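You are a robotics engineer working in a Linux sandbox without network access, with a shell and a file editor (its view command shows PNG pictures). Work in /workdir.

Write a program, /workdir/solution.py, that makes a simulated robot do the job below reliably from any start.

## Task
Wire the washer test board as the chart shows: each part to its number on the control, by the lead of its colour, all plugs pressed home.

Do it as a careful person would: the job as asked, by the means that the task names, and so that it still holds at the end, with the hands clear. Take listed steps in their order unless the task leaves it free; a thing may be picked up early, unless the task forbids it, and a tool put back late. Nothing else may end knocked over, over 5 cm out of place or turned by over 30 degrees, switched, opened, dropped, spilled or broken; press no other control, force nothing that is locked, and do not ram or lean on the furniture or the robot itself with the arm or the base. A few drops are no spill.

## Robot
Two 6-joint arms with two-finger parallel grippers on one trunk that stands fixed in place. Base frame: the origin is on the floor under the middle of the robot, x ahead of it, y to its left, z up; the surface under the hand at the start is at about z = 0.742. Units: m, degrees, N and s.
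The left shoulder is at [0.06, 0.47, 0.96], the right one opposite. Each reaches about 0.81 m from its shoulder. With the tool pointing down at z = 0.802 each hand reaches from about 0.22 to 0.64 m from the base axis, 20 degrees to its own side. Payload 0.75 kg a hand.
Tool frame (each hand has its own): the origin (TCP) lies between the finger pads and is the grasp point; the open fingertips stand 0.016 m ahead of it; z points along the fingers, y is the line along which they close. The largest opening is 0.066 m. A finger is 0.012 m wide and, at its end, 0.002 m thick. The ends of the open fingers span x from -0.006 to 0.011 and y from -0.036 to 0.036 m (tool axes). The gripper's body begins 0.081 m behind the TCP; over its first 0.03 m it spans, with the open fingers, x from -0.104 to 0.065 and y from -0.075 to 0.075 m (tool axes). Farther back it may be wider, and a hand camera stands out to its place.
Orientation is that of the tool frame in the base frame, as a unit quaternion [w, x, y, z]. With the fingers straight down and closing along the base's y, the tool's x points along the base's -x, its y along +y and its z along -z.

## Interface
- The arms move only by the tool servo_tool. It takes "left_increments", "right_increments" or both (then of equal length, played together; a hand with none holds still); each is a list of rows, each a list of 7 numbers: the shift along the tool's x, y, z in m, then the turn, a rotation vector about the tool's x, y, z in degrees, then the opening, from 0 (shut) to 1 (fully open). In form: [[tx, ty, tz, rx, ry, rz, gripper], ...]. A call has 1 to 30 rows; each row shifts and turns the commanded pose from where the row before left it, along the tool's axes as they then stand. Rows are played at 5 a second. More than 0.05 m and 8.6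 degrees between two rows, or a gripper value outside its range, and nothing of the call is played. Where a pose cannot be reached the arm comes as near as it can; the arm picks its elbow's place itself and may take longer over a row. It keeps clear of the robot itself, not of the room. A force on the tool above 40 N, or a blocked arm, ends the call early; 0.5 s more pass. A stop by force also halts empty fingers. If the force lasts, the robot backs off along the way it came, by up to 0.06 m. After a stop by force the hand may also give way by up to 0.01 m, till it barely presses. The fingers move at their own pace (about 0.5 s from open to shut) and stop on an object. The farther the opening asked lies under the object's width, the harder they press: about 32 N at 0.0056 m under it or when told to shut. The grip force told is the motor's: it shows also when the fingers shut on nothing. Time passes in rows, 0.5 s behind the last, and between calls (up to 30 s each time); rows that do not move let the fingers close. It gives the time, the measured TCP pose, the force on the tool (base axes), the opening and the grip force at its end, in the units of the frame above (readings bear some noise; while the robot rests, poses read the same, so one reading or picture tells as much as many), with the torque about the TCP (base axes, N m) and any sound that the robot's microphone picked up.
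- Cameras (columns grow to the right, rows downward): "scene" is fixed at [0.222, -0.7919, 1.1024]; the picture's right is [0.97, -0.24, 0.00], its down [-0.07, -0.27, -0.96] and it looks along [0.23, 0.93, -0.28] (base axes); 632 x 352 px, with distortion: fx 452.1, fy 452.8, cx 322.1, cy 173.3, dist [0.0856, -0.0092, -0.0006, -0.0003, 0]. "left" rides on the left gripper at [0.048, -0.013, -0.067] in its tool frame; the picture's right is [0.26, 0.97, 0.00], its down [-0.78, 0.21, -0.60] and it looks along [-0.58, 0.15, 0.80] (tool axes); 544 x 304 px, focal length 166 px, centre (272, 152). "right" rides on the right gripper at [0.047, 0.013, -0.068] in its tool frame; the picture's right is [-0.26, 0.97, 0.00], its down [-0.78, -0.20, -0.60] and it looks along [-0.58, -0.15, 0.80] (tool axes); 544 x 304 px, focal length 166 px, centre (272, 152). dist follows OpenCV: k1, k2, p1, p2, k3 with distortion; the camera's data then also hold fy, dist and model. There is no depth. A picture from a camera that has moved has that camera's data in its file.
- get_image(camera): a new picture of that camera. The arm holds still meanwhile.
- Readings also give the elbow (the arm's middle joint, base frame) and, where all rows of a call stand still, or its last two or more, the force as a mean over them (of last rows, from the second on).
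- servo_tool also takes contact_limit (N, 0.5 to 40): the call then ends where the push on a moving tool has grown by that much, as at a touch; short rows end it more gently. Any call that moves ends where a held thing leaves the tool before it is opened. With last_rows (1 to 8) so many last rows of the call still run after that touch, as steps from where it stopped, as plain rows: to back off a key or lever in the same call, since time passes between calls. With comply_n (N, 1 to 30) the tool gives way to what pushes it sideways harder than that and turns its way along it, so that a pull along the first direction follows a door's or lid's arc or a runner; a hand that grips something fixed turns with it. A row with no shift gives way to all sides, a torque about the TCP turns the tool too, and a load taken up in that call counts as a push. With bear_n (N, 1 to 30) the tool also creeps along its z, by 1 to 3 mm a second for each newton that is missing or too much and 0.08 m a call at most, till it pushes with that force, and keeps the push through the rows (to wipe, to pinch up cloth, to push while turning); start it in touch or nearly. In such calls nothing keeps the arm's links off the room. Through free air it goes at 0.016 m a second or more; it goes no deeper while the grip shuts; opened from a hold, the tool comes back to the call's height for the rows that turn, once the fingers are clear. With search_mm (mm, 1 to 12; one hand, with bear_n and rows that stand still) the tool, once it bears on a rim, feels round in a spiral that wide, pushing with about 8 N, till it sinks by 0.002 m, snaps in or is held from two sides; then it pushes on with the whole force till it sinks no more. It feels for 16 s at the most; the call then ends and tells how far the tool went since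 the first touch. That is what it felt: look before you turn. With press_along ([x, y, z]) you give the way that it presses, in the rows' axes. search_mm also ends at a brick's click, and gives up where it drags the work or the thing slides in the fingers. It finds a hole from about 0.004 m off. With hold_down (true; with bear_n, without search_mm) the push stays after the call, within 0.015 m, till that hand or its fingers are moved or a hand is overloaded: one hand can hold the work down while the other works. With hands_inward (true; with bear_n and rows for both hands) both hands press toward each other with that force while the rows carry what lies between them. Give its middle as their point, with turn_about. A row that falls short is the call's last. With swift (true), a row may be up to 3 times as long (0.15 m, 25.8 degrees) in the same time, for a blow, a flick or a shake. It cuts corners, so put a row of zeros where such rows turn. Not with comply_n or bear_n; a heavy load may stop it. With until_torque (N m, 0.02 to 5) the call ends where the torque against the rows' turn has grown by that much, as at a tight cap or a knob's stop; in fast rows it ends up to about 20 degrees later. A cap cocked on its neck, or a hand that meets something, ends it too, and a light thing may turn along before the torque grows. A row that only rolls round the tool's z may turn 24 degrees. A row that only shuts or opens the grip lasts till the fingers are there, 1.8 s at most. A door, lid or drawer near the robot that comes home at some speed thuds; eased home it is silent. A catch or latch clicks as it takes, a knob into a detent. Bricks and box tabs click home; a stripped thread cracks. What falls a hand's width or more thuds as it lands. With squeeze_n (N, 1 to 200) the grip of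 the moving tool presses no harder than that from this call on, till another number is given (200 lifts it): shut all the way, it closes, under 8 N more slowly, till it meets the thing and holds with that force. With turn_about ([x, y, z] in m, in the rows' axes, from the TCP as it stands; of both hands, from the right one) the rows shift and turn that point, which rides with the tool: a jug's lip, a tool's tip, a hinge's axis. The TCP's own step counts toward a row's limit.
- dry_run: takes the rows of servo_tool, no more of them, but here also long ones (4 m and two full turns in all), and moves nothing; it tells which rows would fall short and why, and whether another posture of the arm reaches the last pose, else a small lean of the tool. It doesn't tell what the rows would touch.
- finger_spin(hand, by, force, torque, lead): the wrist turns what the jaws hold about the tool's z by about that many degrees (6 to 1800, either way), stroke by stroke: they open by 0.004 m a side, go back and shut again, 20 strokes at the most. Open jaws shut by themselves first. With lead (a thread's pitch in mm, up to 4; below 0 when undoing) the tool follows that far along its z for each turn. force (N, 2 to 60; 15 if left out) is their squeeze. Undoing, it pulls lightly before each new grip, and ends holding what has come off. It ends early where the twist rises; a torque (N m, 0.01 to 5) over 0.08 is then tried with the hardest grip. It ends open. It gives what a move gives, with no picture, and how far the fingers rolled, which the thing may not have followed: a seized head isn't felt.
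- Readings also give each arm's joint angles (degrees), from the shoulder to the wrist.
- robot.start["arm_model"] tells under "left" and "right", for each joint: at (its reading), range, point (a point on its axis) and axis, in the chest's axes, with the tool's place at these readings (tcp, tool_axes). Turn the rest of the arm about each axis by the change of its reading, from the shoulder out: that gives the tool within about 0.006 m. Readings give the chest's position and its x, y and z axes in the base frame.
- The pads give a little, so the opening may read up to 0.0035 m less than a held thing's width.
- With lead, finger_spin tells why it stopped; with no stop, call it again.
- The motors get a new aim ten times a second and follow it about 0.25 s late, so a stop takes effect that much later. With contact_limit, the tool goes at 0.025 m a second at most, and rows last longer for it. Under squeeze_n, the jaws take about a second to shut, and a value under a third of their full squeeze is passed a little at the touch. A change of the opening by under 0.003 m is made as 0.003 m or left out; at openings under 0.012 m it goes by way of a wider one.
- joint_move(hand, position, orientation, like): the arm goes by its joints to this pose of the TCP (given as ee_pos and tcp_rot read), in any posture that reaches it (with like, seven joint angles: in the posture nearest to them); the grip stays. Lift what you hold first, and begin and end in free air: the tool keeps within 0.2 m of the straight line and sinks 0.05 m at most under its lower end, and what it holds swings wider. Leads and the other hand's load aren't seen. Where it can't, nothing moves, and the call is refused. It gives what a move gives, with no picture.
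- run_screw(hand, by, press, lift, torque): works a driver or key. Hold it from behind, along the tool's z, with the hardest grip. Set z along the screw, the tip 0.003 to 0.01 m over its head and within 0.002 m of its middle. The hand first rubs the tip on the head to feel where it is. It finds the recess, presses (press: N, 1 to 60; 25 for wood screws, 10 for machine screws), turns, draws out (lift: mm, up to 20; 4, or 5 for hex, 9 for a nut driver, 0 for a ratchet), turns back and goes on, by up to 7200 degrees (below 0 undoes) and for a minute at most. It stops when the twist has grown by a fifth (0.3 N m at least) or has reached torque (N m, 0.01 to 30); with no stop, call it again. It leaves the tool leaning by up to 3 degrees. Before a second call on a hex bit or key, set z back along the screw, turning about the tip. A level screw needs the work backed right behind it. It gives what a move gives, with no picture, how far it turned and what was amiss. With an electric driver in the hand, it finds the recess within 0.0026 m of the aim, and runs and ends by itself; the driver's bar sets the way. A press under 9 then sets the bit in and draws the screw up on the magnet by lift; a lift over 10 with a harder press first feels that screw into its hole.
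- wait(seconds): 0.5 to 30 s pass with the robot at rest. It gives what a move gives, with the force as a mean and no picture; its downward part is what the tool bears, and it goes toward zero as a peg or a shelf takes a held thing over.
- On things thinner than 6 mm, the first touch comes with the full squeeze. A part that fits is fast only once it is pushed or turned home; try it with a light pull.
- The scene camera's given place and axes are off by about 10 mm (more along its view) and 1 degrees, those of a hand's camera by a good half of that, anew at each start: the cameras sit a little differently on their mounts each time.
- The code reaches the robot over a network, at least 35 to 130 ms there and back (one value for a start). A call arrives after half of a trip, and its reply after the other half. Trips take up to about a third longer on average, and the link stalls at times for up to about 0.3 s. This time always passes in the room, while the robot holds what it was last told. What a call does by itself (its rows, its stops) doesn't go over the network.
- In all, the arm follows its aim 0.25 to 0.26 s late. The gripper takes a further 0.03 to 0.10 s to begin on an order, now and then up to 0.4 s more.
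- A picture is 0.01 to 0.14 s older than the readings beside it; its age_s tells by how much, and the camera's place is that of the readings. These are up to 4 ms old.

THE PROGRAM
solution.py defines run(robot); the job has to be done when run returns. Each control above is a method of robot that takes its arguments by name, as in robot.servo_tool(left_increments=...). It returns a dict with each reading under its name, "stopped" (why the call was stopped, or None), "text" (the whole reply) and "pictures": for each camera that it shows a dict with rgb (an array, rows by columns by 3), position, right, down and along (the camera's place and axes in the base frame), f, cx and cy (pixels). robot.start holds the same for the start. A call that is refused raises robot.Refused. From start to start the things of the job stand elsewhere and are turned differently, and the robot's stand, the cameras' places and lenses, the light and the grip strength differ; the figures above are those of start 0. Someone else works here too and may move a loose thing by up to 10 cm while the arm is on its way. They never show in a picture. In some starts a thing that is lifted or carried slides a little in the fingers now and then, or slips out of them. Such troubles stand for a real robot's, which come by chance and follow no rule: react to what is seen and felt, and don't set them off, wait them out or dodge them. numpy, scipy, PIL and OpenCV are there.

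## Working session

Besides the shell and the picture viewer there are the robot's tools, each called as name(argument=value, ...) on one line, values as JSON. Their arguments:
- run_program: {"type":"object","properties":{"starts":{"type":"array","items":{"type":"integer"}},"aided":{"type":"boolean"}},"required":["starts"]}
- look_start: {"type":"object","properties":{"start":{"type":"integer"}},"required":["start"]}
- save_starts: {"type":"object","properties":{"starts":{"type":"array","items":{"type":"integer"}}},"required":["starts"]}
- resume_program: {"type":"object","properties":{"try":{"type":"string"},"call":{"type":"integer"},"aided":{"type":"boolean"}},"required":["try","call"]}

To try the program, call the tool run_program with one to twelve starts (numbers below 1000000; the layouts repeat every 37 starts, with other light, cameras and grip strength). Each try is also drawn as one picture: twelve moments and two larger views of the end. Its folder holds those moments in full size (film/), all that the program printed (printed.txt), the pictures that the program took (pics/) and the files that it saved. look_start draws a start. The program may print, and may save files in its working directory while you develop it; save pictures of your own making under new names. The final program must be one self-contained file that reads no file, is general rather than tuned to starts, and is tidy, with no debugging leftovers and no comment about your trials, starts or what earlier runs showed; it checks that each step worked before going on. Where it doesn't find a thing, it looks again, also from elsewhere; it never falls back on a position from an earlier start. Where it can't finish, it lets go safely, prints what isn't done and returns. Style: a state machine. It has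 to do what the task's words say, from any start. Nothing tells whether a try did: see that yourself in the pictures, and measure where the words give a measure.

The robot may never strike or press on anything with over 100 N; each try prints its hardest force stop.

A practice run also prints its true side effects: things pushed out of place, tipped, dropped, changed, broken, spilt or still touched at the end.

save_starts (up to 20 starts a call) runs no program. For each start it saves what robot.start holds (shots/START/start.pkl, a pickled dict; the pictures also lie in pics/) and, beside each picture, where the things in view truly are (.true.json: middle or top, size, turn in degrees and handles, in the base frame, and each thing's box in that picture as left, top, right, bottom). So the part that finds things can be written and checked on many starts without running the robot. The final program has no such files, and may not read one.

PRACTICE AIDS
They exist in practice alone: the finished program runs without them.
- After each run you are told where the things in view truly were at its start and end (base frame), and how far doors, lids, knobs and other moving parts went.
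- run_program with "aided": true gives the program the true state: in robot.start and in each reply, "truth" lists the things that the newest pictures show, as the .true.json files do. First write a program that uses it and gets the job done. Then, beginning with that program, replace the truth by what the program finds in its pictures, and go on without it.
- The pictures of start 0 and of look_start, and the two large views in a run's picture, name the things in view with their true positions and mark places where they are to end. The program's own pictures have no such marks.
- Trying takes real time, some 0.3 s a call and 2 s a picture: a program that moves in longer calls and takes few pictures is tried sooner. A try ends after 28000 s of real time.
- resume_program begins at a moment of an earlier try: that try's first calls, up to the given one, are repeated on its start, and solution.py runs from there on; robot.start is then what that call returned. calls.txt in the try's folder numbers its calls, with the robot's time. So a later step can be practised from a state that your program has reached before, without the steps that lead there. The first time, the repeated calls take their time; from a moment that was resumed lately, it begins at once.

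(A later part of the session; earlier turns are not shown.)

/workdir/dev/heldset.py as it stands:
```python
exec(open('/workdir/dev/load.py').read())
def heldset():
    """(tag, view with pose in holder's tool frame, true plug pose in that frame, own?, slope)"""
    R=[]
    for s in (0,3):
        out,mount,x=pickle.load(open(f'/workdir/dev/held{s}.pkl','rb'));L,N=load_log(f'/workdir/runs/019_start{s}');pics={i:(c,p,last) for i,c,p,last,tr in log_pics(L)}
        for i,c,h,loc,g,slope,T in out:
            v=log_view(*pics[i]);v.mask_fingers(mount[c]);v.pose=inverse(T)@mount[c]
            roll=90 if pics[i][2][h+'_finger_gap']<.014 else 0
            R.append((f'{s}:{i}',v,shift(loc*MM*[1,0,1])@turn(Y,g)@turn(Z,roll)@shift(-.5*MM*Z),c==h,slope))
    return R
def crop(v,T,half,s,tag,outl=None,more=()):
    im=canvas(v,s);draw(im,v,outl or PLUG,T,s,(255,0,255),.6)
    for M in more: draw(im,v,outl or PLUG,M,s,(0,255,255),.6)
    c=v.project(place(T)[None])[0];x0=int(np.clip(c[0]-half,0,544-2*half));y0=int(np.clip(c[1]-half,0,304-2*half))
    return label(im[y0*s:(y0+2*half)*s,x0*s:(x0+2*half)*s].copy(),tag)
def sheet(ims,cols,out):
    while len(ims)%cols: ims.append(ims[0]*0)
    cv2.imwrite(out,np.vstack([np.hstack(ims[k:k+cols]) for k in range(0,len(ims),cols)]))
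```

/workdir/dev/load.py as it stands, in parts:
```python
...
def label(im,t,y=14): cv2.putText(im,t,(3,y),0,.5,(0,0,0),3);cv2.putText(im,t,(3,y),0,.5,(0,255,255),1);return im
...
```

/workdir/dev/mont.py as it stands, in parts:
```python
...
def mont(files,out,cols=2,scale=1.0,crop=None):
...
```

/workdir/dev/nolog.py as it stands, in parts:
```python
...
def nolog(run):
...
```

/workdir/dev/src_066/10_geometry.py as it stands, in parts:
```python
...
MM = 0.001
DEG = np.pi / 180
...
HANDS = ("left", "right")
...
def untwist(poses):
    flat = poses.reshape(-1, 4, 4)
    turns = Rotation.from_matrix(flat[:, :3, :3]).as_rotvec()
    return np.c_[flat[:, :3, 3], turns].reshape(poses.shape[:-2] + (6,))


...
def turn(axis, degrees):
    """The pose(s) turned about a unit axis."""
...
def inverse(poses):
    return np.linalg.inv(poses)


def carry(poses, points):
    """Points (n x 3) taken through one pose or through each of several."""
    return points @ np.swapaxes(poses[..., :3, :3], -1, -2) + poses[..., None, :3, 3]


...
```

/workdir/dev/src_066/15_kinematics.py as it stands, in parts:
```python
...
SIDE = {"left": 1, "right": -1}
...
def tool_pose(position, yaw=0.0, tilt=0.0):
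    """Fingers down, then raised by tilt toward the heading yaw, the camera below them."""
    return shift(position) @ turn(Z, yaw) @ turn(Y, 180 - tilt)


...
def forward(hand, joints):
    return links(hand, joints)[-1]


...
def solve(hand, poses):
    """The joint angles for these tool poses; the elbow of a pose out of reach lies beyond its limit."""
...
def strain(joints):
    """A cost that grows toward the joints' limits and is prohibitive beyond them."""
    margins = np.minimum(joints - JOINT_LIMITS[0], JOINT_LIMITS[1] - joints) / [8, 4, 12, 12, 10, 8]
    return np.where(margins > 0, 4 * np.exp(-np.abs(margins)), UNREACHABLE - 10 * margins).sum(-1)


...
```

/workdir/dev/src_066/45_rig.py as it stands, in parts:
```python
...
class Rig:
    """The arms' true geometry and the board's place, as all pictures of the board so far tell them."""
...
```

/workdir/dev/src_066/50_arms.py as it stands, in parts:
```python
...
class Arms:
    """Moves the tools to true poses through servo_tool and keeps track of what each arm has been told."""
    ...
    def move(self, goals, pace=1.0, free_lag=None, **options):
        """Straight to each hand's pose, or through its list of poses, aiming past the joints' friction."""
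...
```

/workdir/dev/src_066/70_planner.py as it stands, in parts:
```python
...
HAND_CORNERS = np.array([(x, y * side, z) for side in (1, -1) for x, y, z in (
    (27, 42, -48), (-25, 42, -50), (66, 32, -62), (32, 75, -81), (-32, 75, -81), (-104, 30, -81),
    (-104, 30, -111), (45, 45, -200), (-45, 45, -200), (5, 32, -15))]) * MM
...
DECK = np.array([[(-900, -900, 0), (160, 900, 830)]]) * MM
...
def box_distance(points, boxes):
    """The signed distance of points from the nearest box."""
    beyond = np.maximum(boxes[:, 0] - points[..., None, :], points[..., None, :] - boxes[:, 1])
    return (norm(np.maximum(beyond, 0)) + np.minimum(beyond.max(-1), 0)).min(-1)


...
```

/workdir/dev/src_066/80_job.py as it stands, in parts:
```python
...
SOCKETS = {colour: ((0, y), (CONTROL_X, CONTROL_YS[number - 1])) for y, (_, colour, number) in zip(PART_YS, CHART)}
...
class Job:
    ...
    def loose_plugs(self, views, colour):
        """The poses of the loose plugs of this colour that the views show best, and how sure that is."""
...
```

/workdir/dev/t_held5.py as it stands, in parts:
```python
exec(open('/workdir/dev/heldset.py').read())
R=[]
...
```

View /workdir/view/p1.png

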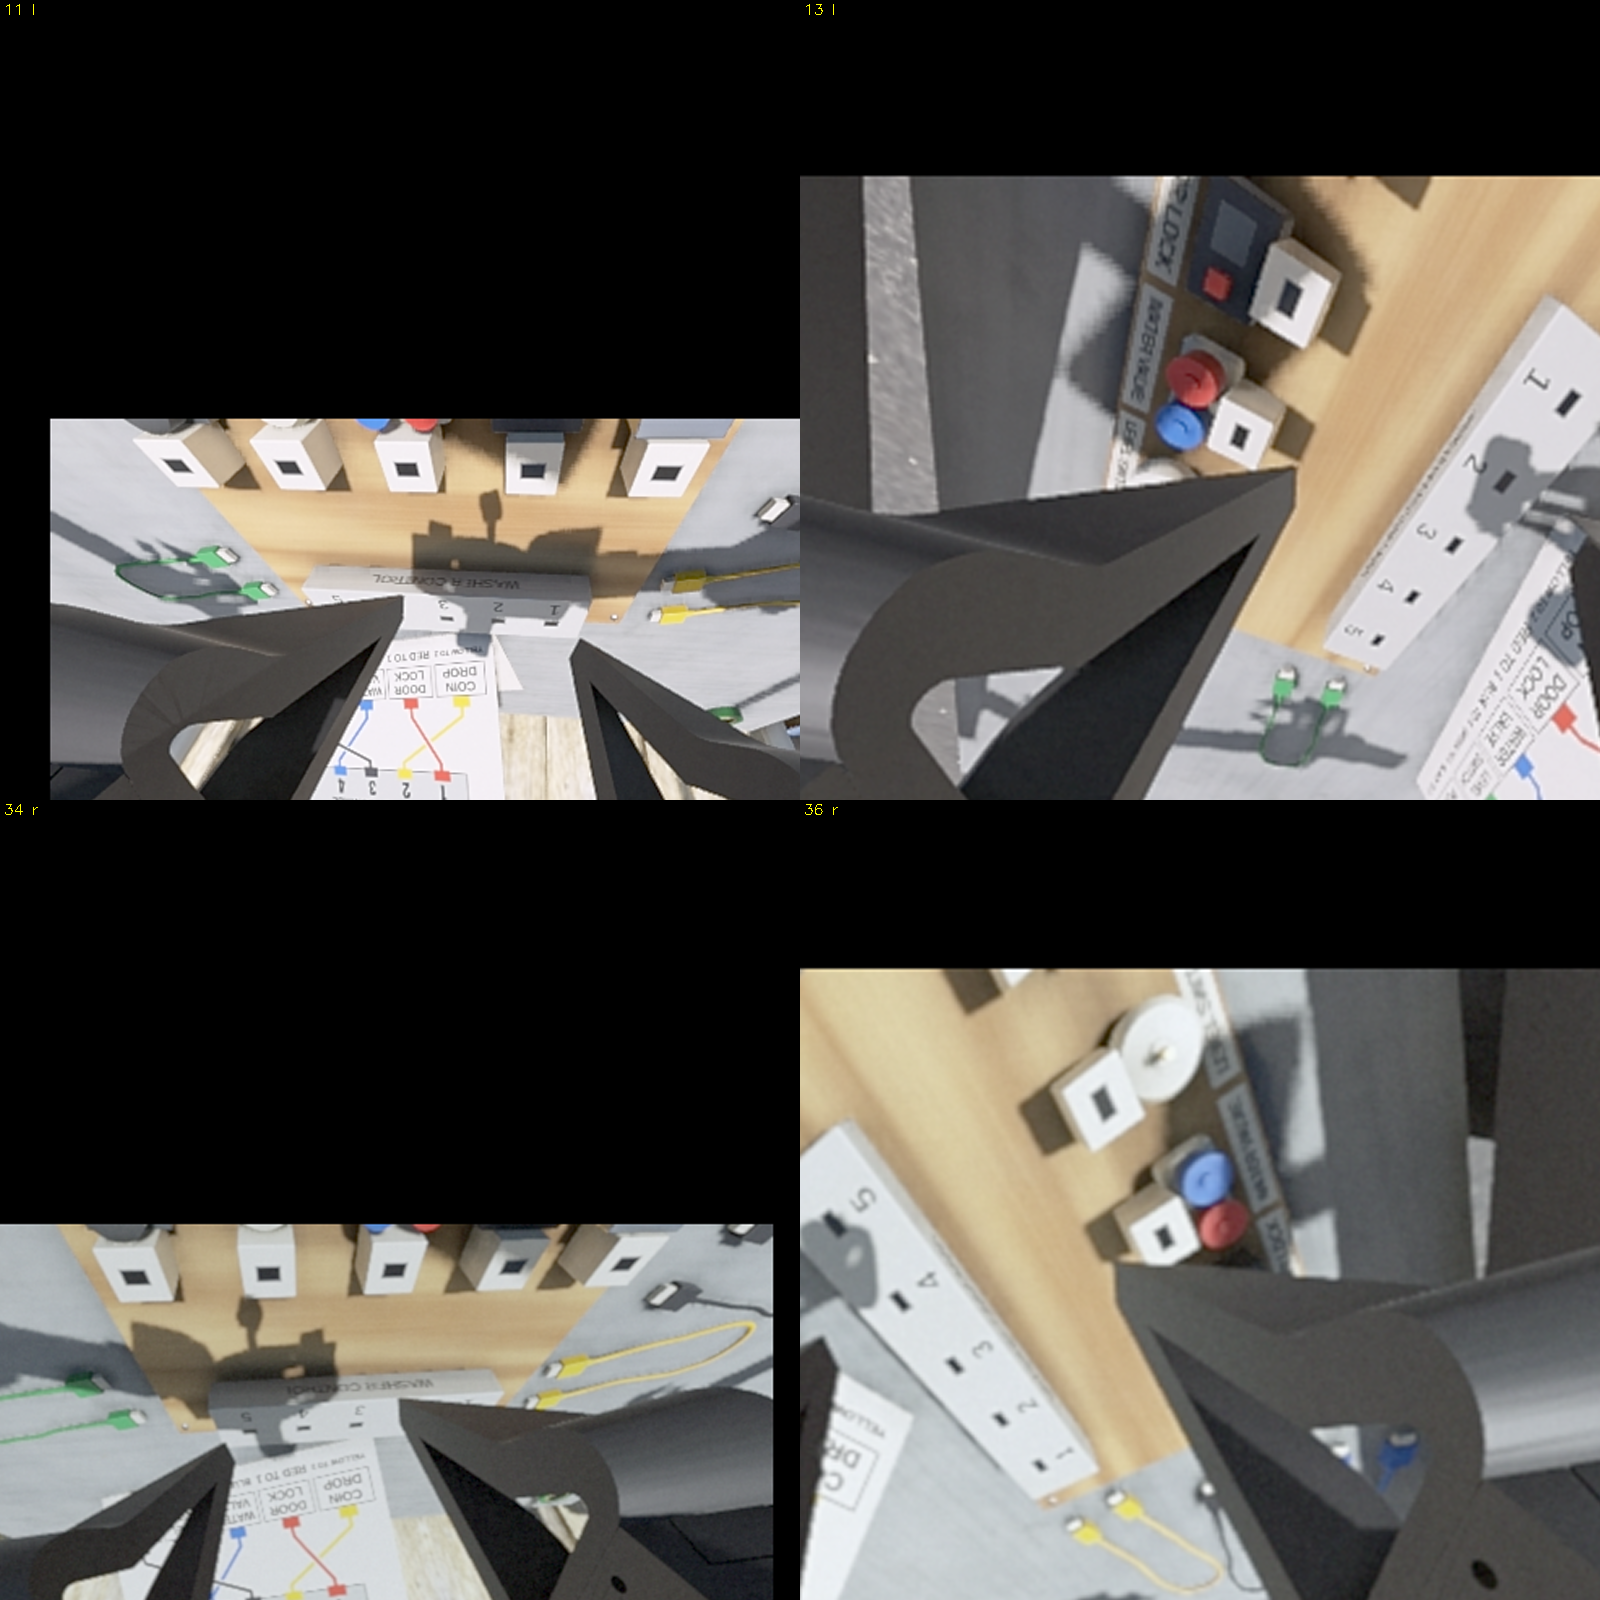

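```bash
cd /workdir && cat dev/build.py; cat > dev/m_deck.py <<'E'
def run(robot):
    import pickle
    rig=Rig();arms=Arms(robot,rig);rnd=np.random.RandomState(0);R=[]
    arms.move({h:tool_pose([0.3,0.3*SIDE[h],0.9]) for h in HANDS})
    while len(R)<700:
        h=HANDS[len(R)%2];p=np.array([rnd.uniform(.16,.3),SIDE[h]*rnd.uniform(-.05,.55),rnd.uniform(.75,.79)])
        T=tool_pose(p,rnd.uniform(-130,130),rnd.uniform(0,35))@turn(Z,rnd.uniform(-180,180))
        if strain(solve(h,T))>10: continue
        st=untwist(inverse(forward(h,arms.aim[h]))@T)/[1,1,1,DEG,DEG,DEG]
        o=robot.dry_run(**{h+'_increments':[st.tolist()+[0.45]]})
        R.append((h,T,o['text']))
    pickle.dump(R,open('deck.pkl','wb'));print(R[0][2][-300:],R[1][2][-300:])
E
python3 dev/build.py --main dev/m_deck.py; cat > /tmp/t.py <<'E'
exec(open('/workdir/dev/nolog.py').read())
job,view,F=nolog('066_start267')
job.seated.update(s for c in ('green','blue') for s in SOCKETS[c]);job.seated.add(SOCKETS['black'][0])
I=[int(f.split('/')[-1].split('_')[0]) for f in F];print([i for i in I if 370<i<490])
ims=[label(cv2.resize(cv2.imread(f),(408,228),interpolation=cv2.INTER_AREA),str(i)) for i,f in zip(I,F) if 378<i<440][:20]
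mont(ims,'view/p1.png',4)
E
python3 /tmp/t.py
```

```text
"""build solution.py from src/*.py; --debug (log), --main file, --set 'code', --resume run_dir index (state at or before log index)"""
import sys,glob,pickle
a=sys.argv[1:]
src=''.join(open(f).read() for f in sorted(glob.glob('/workdir/src/*.py')))
if '--main' in a: src+='\n\n'+open(a[a.index('--main')+1]).read()
if '--set' in a: src+='\n\n'+a[a.index('--set')+1]+'\n'
if '--resume' in a:
    i=a.index('--resume');R=[]
    for run,idx in zip(a[i+1::2],a[i+2::2]):
        L,N=pickle.load(open(run+'/log.pkl','rb'))
        st=[n for n in N if n[0]=='state' and n[2]<=int(idx)][-1];o=[o for _,_,o in L[:st[2]+1] if 'left_ee_pos' in o][-1]
        R.append((list(o['left_ee_pos'])+list(o['right_ee_pos']),st[1],st[3]));print('resume state',run,st[1],'log index',st[2])
    src+='\nRESUME=%r\n'%(R,)
if '--debug' in a: src+='\n\n'+open('/workdir/dev/debug.py').read()
else: src=''.join(l for l in src.splitlines(True) if not l.rstrip().endswith('#D'))
open('/workdir/solution.py','w').write(src)
compile(src,'solution.py','exec')
print(len(src.splitlines()),'lines')
1662 lines
[372, 374, 376, 384, 389, 391, 393, 395, 397, 400, 402, 408, 410, 412, 414, 417, 419, 421, 423, 425, 427, 429, 431, 433, 435, 437, 439, 442, 444, 447, 449, 451, 453, 455, 457, 459, 461, 463, 465, 467, 470, 472, 474, 476, 478, 480, 482, 485]
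```

run_program(starts=[14], aided=true)

```text
start 14: the program ran to its end; ended at 33 s after 701 calls; force stops 0; side effects: none; picture: runs/067_start14/film.png
truly, at the start (base frame, m): yellow lead middle [0.474, 0.373, 0.745]; yellow plug middle [0.493, 0.269, 0.748], turned -156.0 degrees; yellow plug middle [0.537, 0.288, 0.748], turned -156.0 degrees; red lead middle [0.306, -0.317, 0.745]; red plug middle [0.287, -0.213, 0.748], turned -3.0 degrees; red plug middle [0.335, -0.216, 0.748], turned -3.0 degrees; blue lead middle [0.222, 0.369, 0.745]; blue plug middle [0.239, 0.264, 0.748], turned 177.0 degrees; green lead middle [0.431, -0.374, 0.745]; green plug middle [0.389, -0.276, 0.748], turned 10.0 degrees; green plug middle [0.437, -0.268, 0.748], turned 10.0 degrees; black lead middle [0.382, 0.414, 0.745]; black plug middle [0.359, 0.31, 0.748], turned -179.0 degrees; black plug middle [0.407, 0.31, 0.748], turned -179.0 degrees; wiring chart middle [0.688, 0.085, 0.874], turned -93.0 degrees
truly, at the end (base frame, m): yellow lead middle [0.474, 0.373, 0.745]; yellow plug middle [0.493, 0.269, 0.748], turned -156.0 degrees; yellow plug middle [0.537, 0.288, 0.748], turned -156.0 degrees; red lead middle [0.306, -0.317, 0.745]; red plug middle [0.287, -0.213, 0.748], turned -3.0 degrees; red plug middle [0.335, -0.216, 0.748], turned -3.0 degrees; blue lead middle [0.222, 0.369, 0.745]; blue plug middle [0.239, 0.264, 0.748], turned 177.0 degrees; green lead middle [0.431, -0.374, 0.745]; green plug middle [0.389, -0.276, 0.748], turned 10.0 degrees; green plug middle [0.437, -0.268, 0.748], turned 10.0 degrees; black lead middle [0.382, 0.414, 0.745]; black plug middle [0.359, 0.31, 0.748], turned -179.0 degrees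; black plug middle [0.407, 0.31, 0.748], turned -179.0 degrees; wiring chart middle [0.688, 0.085, 0.874], turned -93.0 degrees
left hand would fall short: row 1 (row 1: the arm would meet the robot's body; short by 0.01 m and 5.0 degrees; another posture of the arm reaches the last pose) every row is in reach
```

View /workdir/view/p1.png

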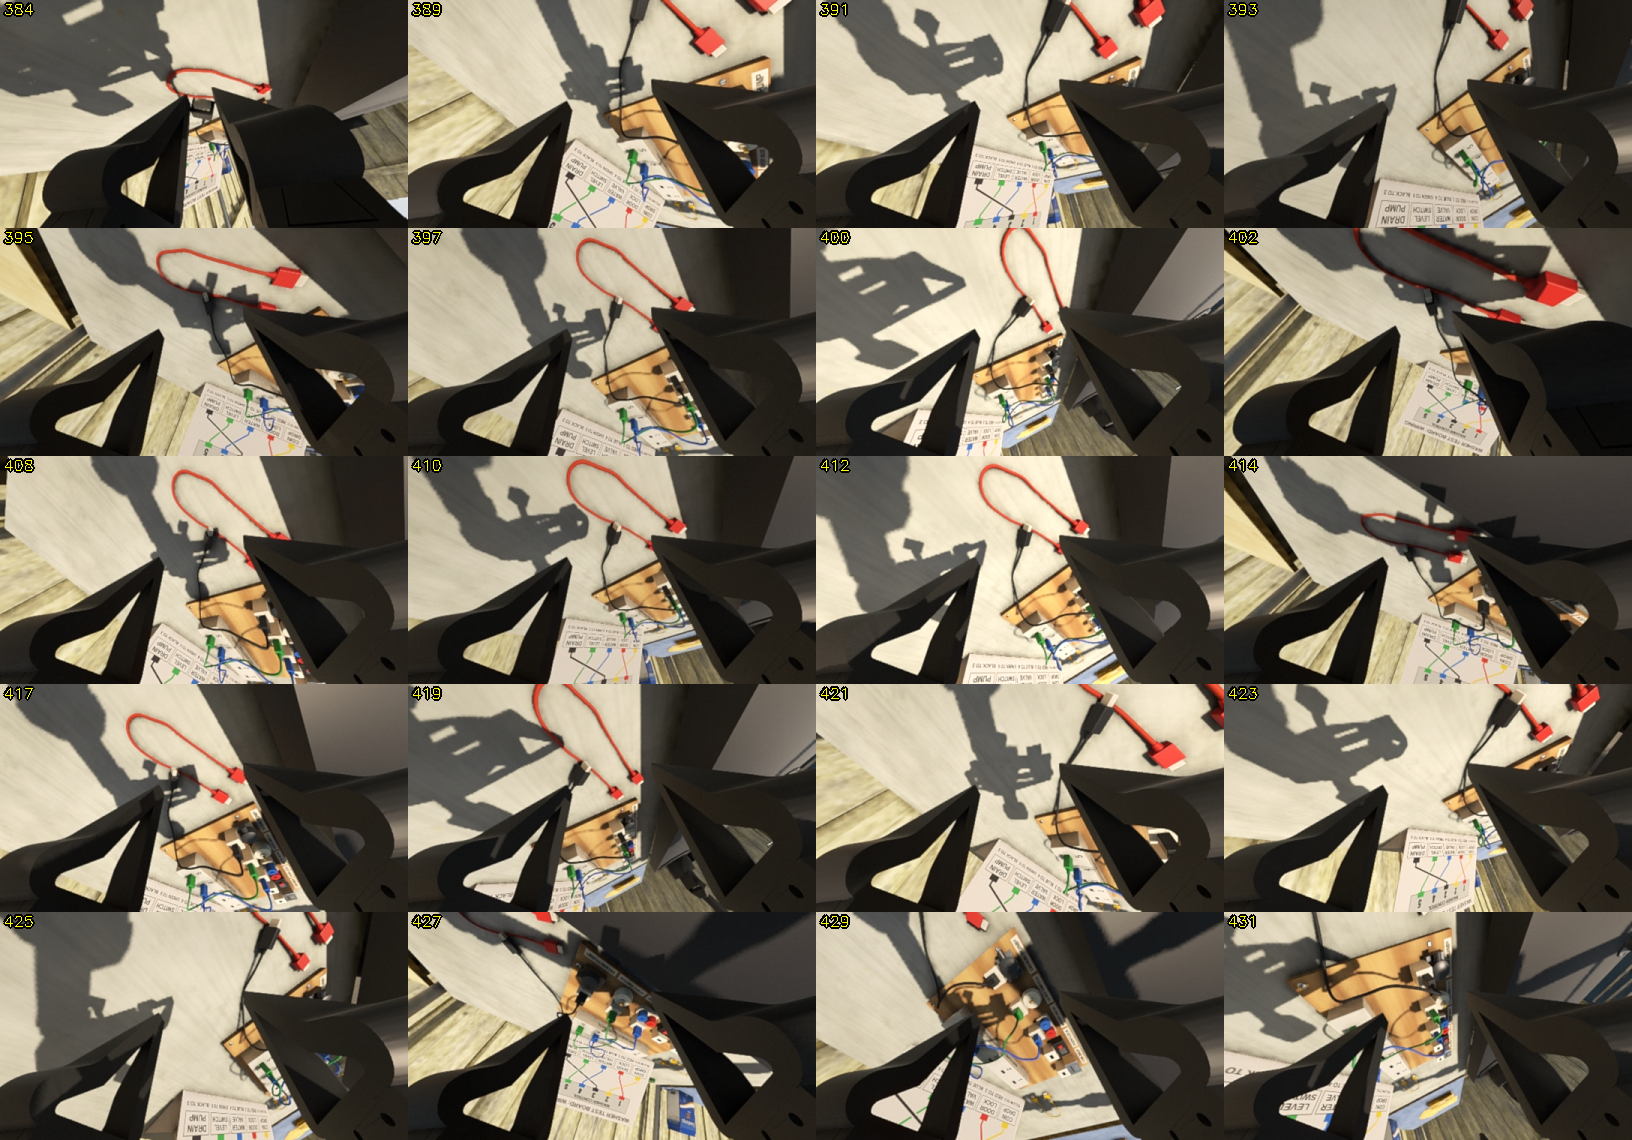

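```bash
cd /workdir && python3 dev/build.py; cat > /tmp/t.py <<'E'
exec(open('/workdir/dev/nolog.py').read())
exec(open('/workdir/dev/heldset.py').read().split('return R')[1])
job,view,F=nolog('066_start267')
job.seated.update(s for c in ('green','blue') for s in SOCKETS[c]);job.seated.add(SOCKETS['black'][0])
I=[int(f.split('/')[-1].split('_')[0]) for f in F];I=[i for i in I if 388<i<483 and i not in(402,447)];ims=[]
for k in range(0,len(I)-2,3):
    V=[view(i) for i in I[k:k+3]];print(I[k],end=' ');P,s=job.loose_plugs(V,'black')
    if k<12:
        for v in V: ims.append(crop(v,inverse(v.pose)@P[0],40,3,v.index))
sheet(ims,6,'view/p1.png')
R=pickle.load(open('runs/067_start14/deck.pkl','rb'))
import re,collections
print(collections.Counter(re.sub(r'[\d.]+','',t)[-110:-30] for _,_,t in R))
T=np.array([r[1] for r in R]);bad=np.array(['body' in r[2] for r in R]);C=carry(T,HAND_CORNERS)
d=box_distance(C,DECK).min(-1)/MM
for a in range(-20,60,5): m=(d>=a)&(d<a+5);print(a,m.sum(),bad[m].sum(),end=' | ')
best=[]
for x in range(130,200,5):
  for z in range(780,900,5):
    d=box_distance(C,np.array([[(-900,-900,0),(x,900,z)]])*MM).min(-1)/MM
    for m in (0,5,10,15,20,30): best.append((((d<m)!=bad).sum(),((d>m)&bad).sum(),x,z,m))
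print(np.array(sorted(best)[:5]))
E
python3 /tmp/t.py
```

```text
1648 lines
389 seen black [  28 -304  -35   63] [  34 -298  -39   35] [  31 -301  -41   30] [  41 -317    6   22] [  61 -243   13   15]
395 seen black [  28 -304  -34   66] [  31 -301  -38   29] [  31 -300  -34   20] [ -17 -282  -36   37] [ 131 -397  -35   20]
408 seen black [  32 -301  -38   30] [  28 -304  -35   55] [  34 -299  -37   30] [ -85 -330  -41   14] [ -85 -339  -42   28]
414 seen black [  28 -304  -34   61] [  32 -301  -41   37] [  33 -299  -37   35] [  63 -385  -31   17] [-102 -223  -40   26]
421 seen black [  27 -304  -37   59] [  29 -301  -39   41] [  31 -305  -36   31] [  29 -305  -32   51] [  32 -306  -32   30]
427 seen black [ -76 -142  -38   32] [ 118 -213  -29   23] [ -90 -193  -40   22] [ -92 -154  -44   15] [ 115 -215  -16   17]
433 seen black [ -73 -144  -39   37] [ -91 -255  -40   21] [ -42 -141    6   37] [ -51 -141    2   31] [ -91 -255  -41    7]
439 seen black [ -19 -117   -9   40] [ 230 -235    6   20] [ -32 -111  -16   31] [ 246 -229  -35   16] [ 235 -229  -15   19]
449 seen black [-144  155    8   18] [-76  15 -29  35] [-106  164  -43   14] [-60  18 -17  33] [-104  175  -39   30]
455 seen black [-78  10 -37  31] [246 169 -38  34] [208 275   5  13] [-104  119  -43   21] [-58  12 -27  38]
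461 seen black [ 13 441 -38  27] [ 11 344 -35  30] [-108  328  -38   14] [  4 434 -26  14] [ 33 436   6  17]
467 seen black [-12 437 -34  29] [-25 436   4  23] [-19 439 -16  19] [ 13 441  10  20] [-88 408 -42  20]
474 seen black [-66 448 -37  23] [-55 442 -34  19] [139 383 -39  23] [105 390 -40  17] [-77 452 -15  20]
Counter({'': 280, "e arm would meet the robot's body; short by  m and  degrees; no clear posture re": 200, ' posture reaches the last pose from here; it does with the tool turned by [-, , ': 68, 'posture reaches the last pose from here; it does with the tool turned by [-, , -': 61, ' at its end ( is at the shoulder); short by  m and  degrees; another posture of ': 41, 'r posture reaches the last pose from here; it does with the tool turned by [, , ': 22, ' posture reaches the last pose from here; it does with the tool turned by [, , -': 16, ' at its end ( is at the shoulder); short by  m and  degrees; no clear posture re': 9, "e arm would meet the robot's body; short by  m and  degrees; another posture of ": 2, ' posture reaches the last pose from here; it does with the tool turned by [, -, ': 1})
-20 29 26 | -15 34 33 | -10 49 42 | -5 48 38 | 0 46 36 | 5 39 22 | 10 33 10 | 15 36 8 | 20 54 8 | 25 30 2 | 30 22 0 | 35 21 0 | 40 33 0 | 45 17 0 | 50 15 0 | 55 24 0 | [[ 71  14 185 790  20]
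 [ 72  13 180 780  30]
 [ 73  14 190 795  15]
 [ 74  12 175 785  30]
 [ 74  19 190 785  20]]
```

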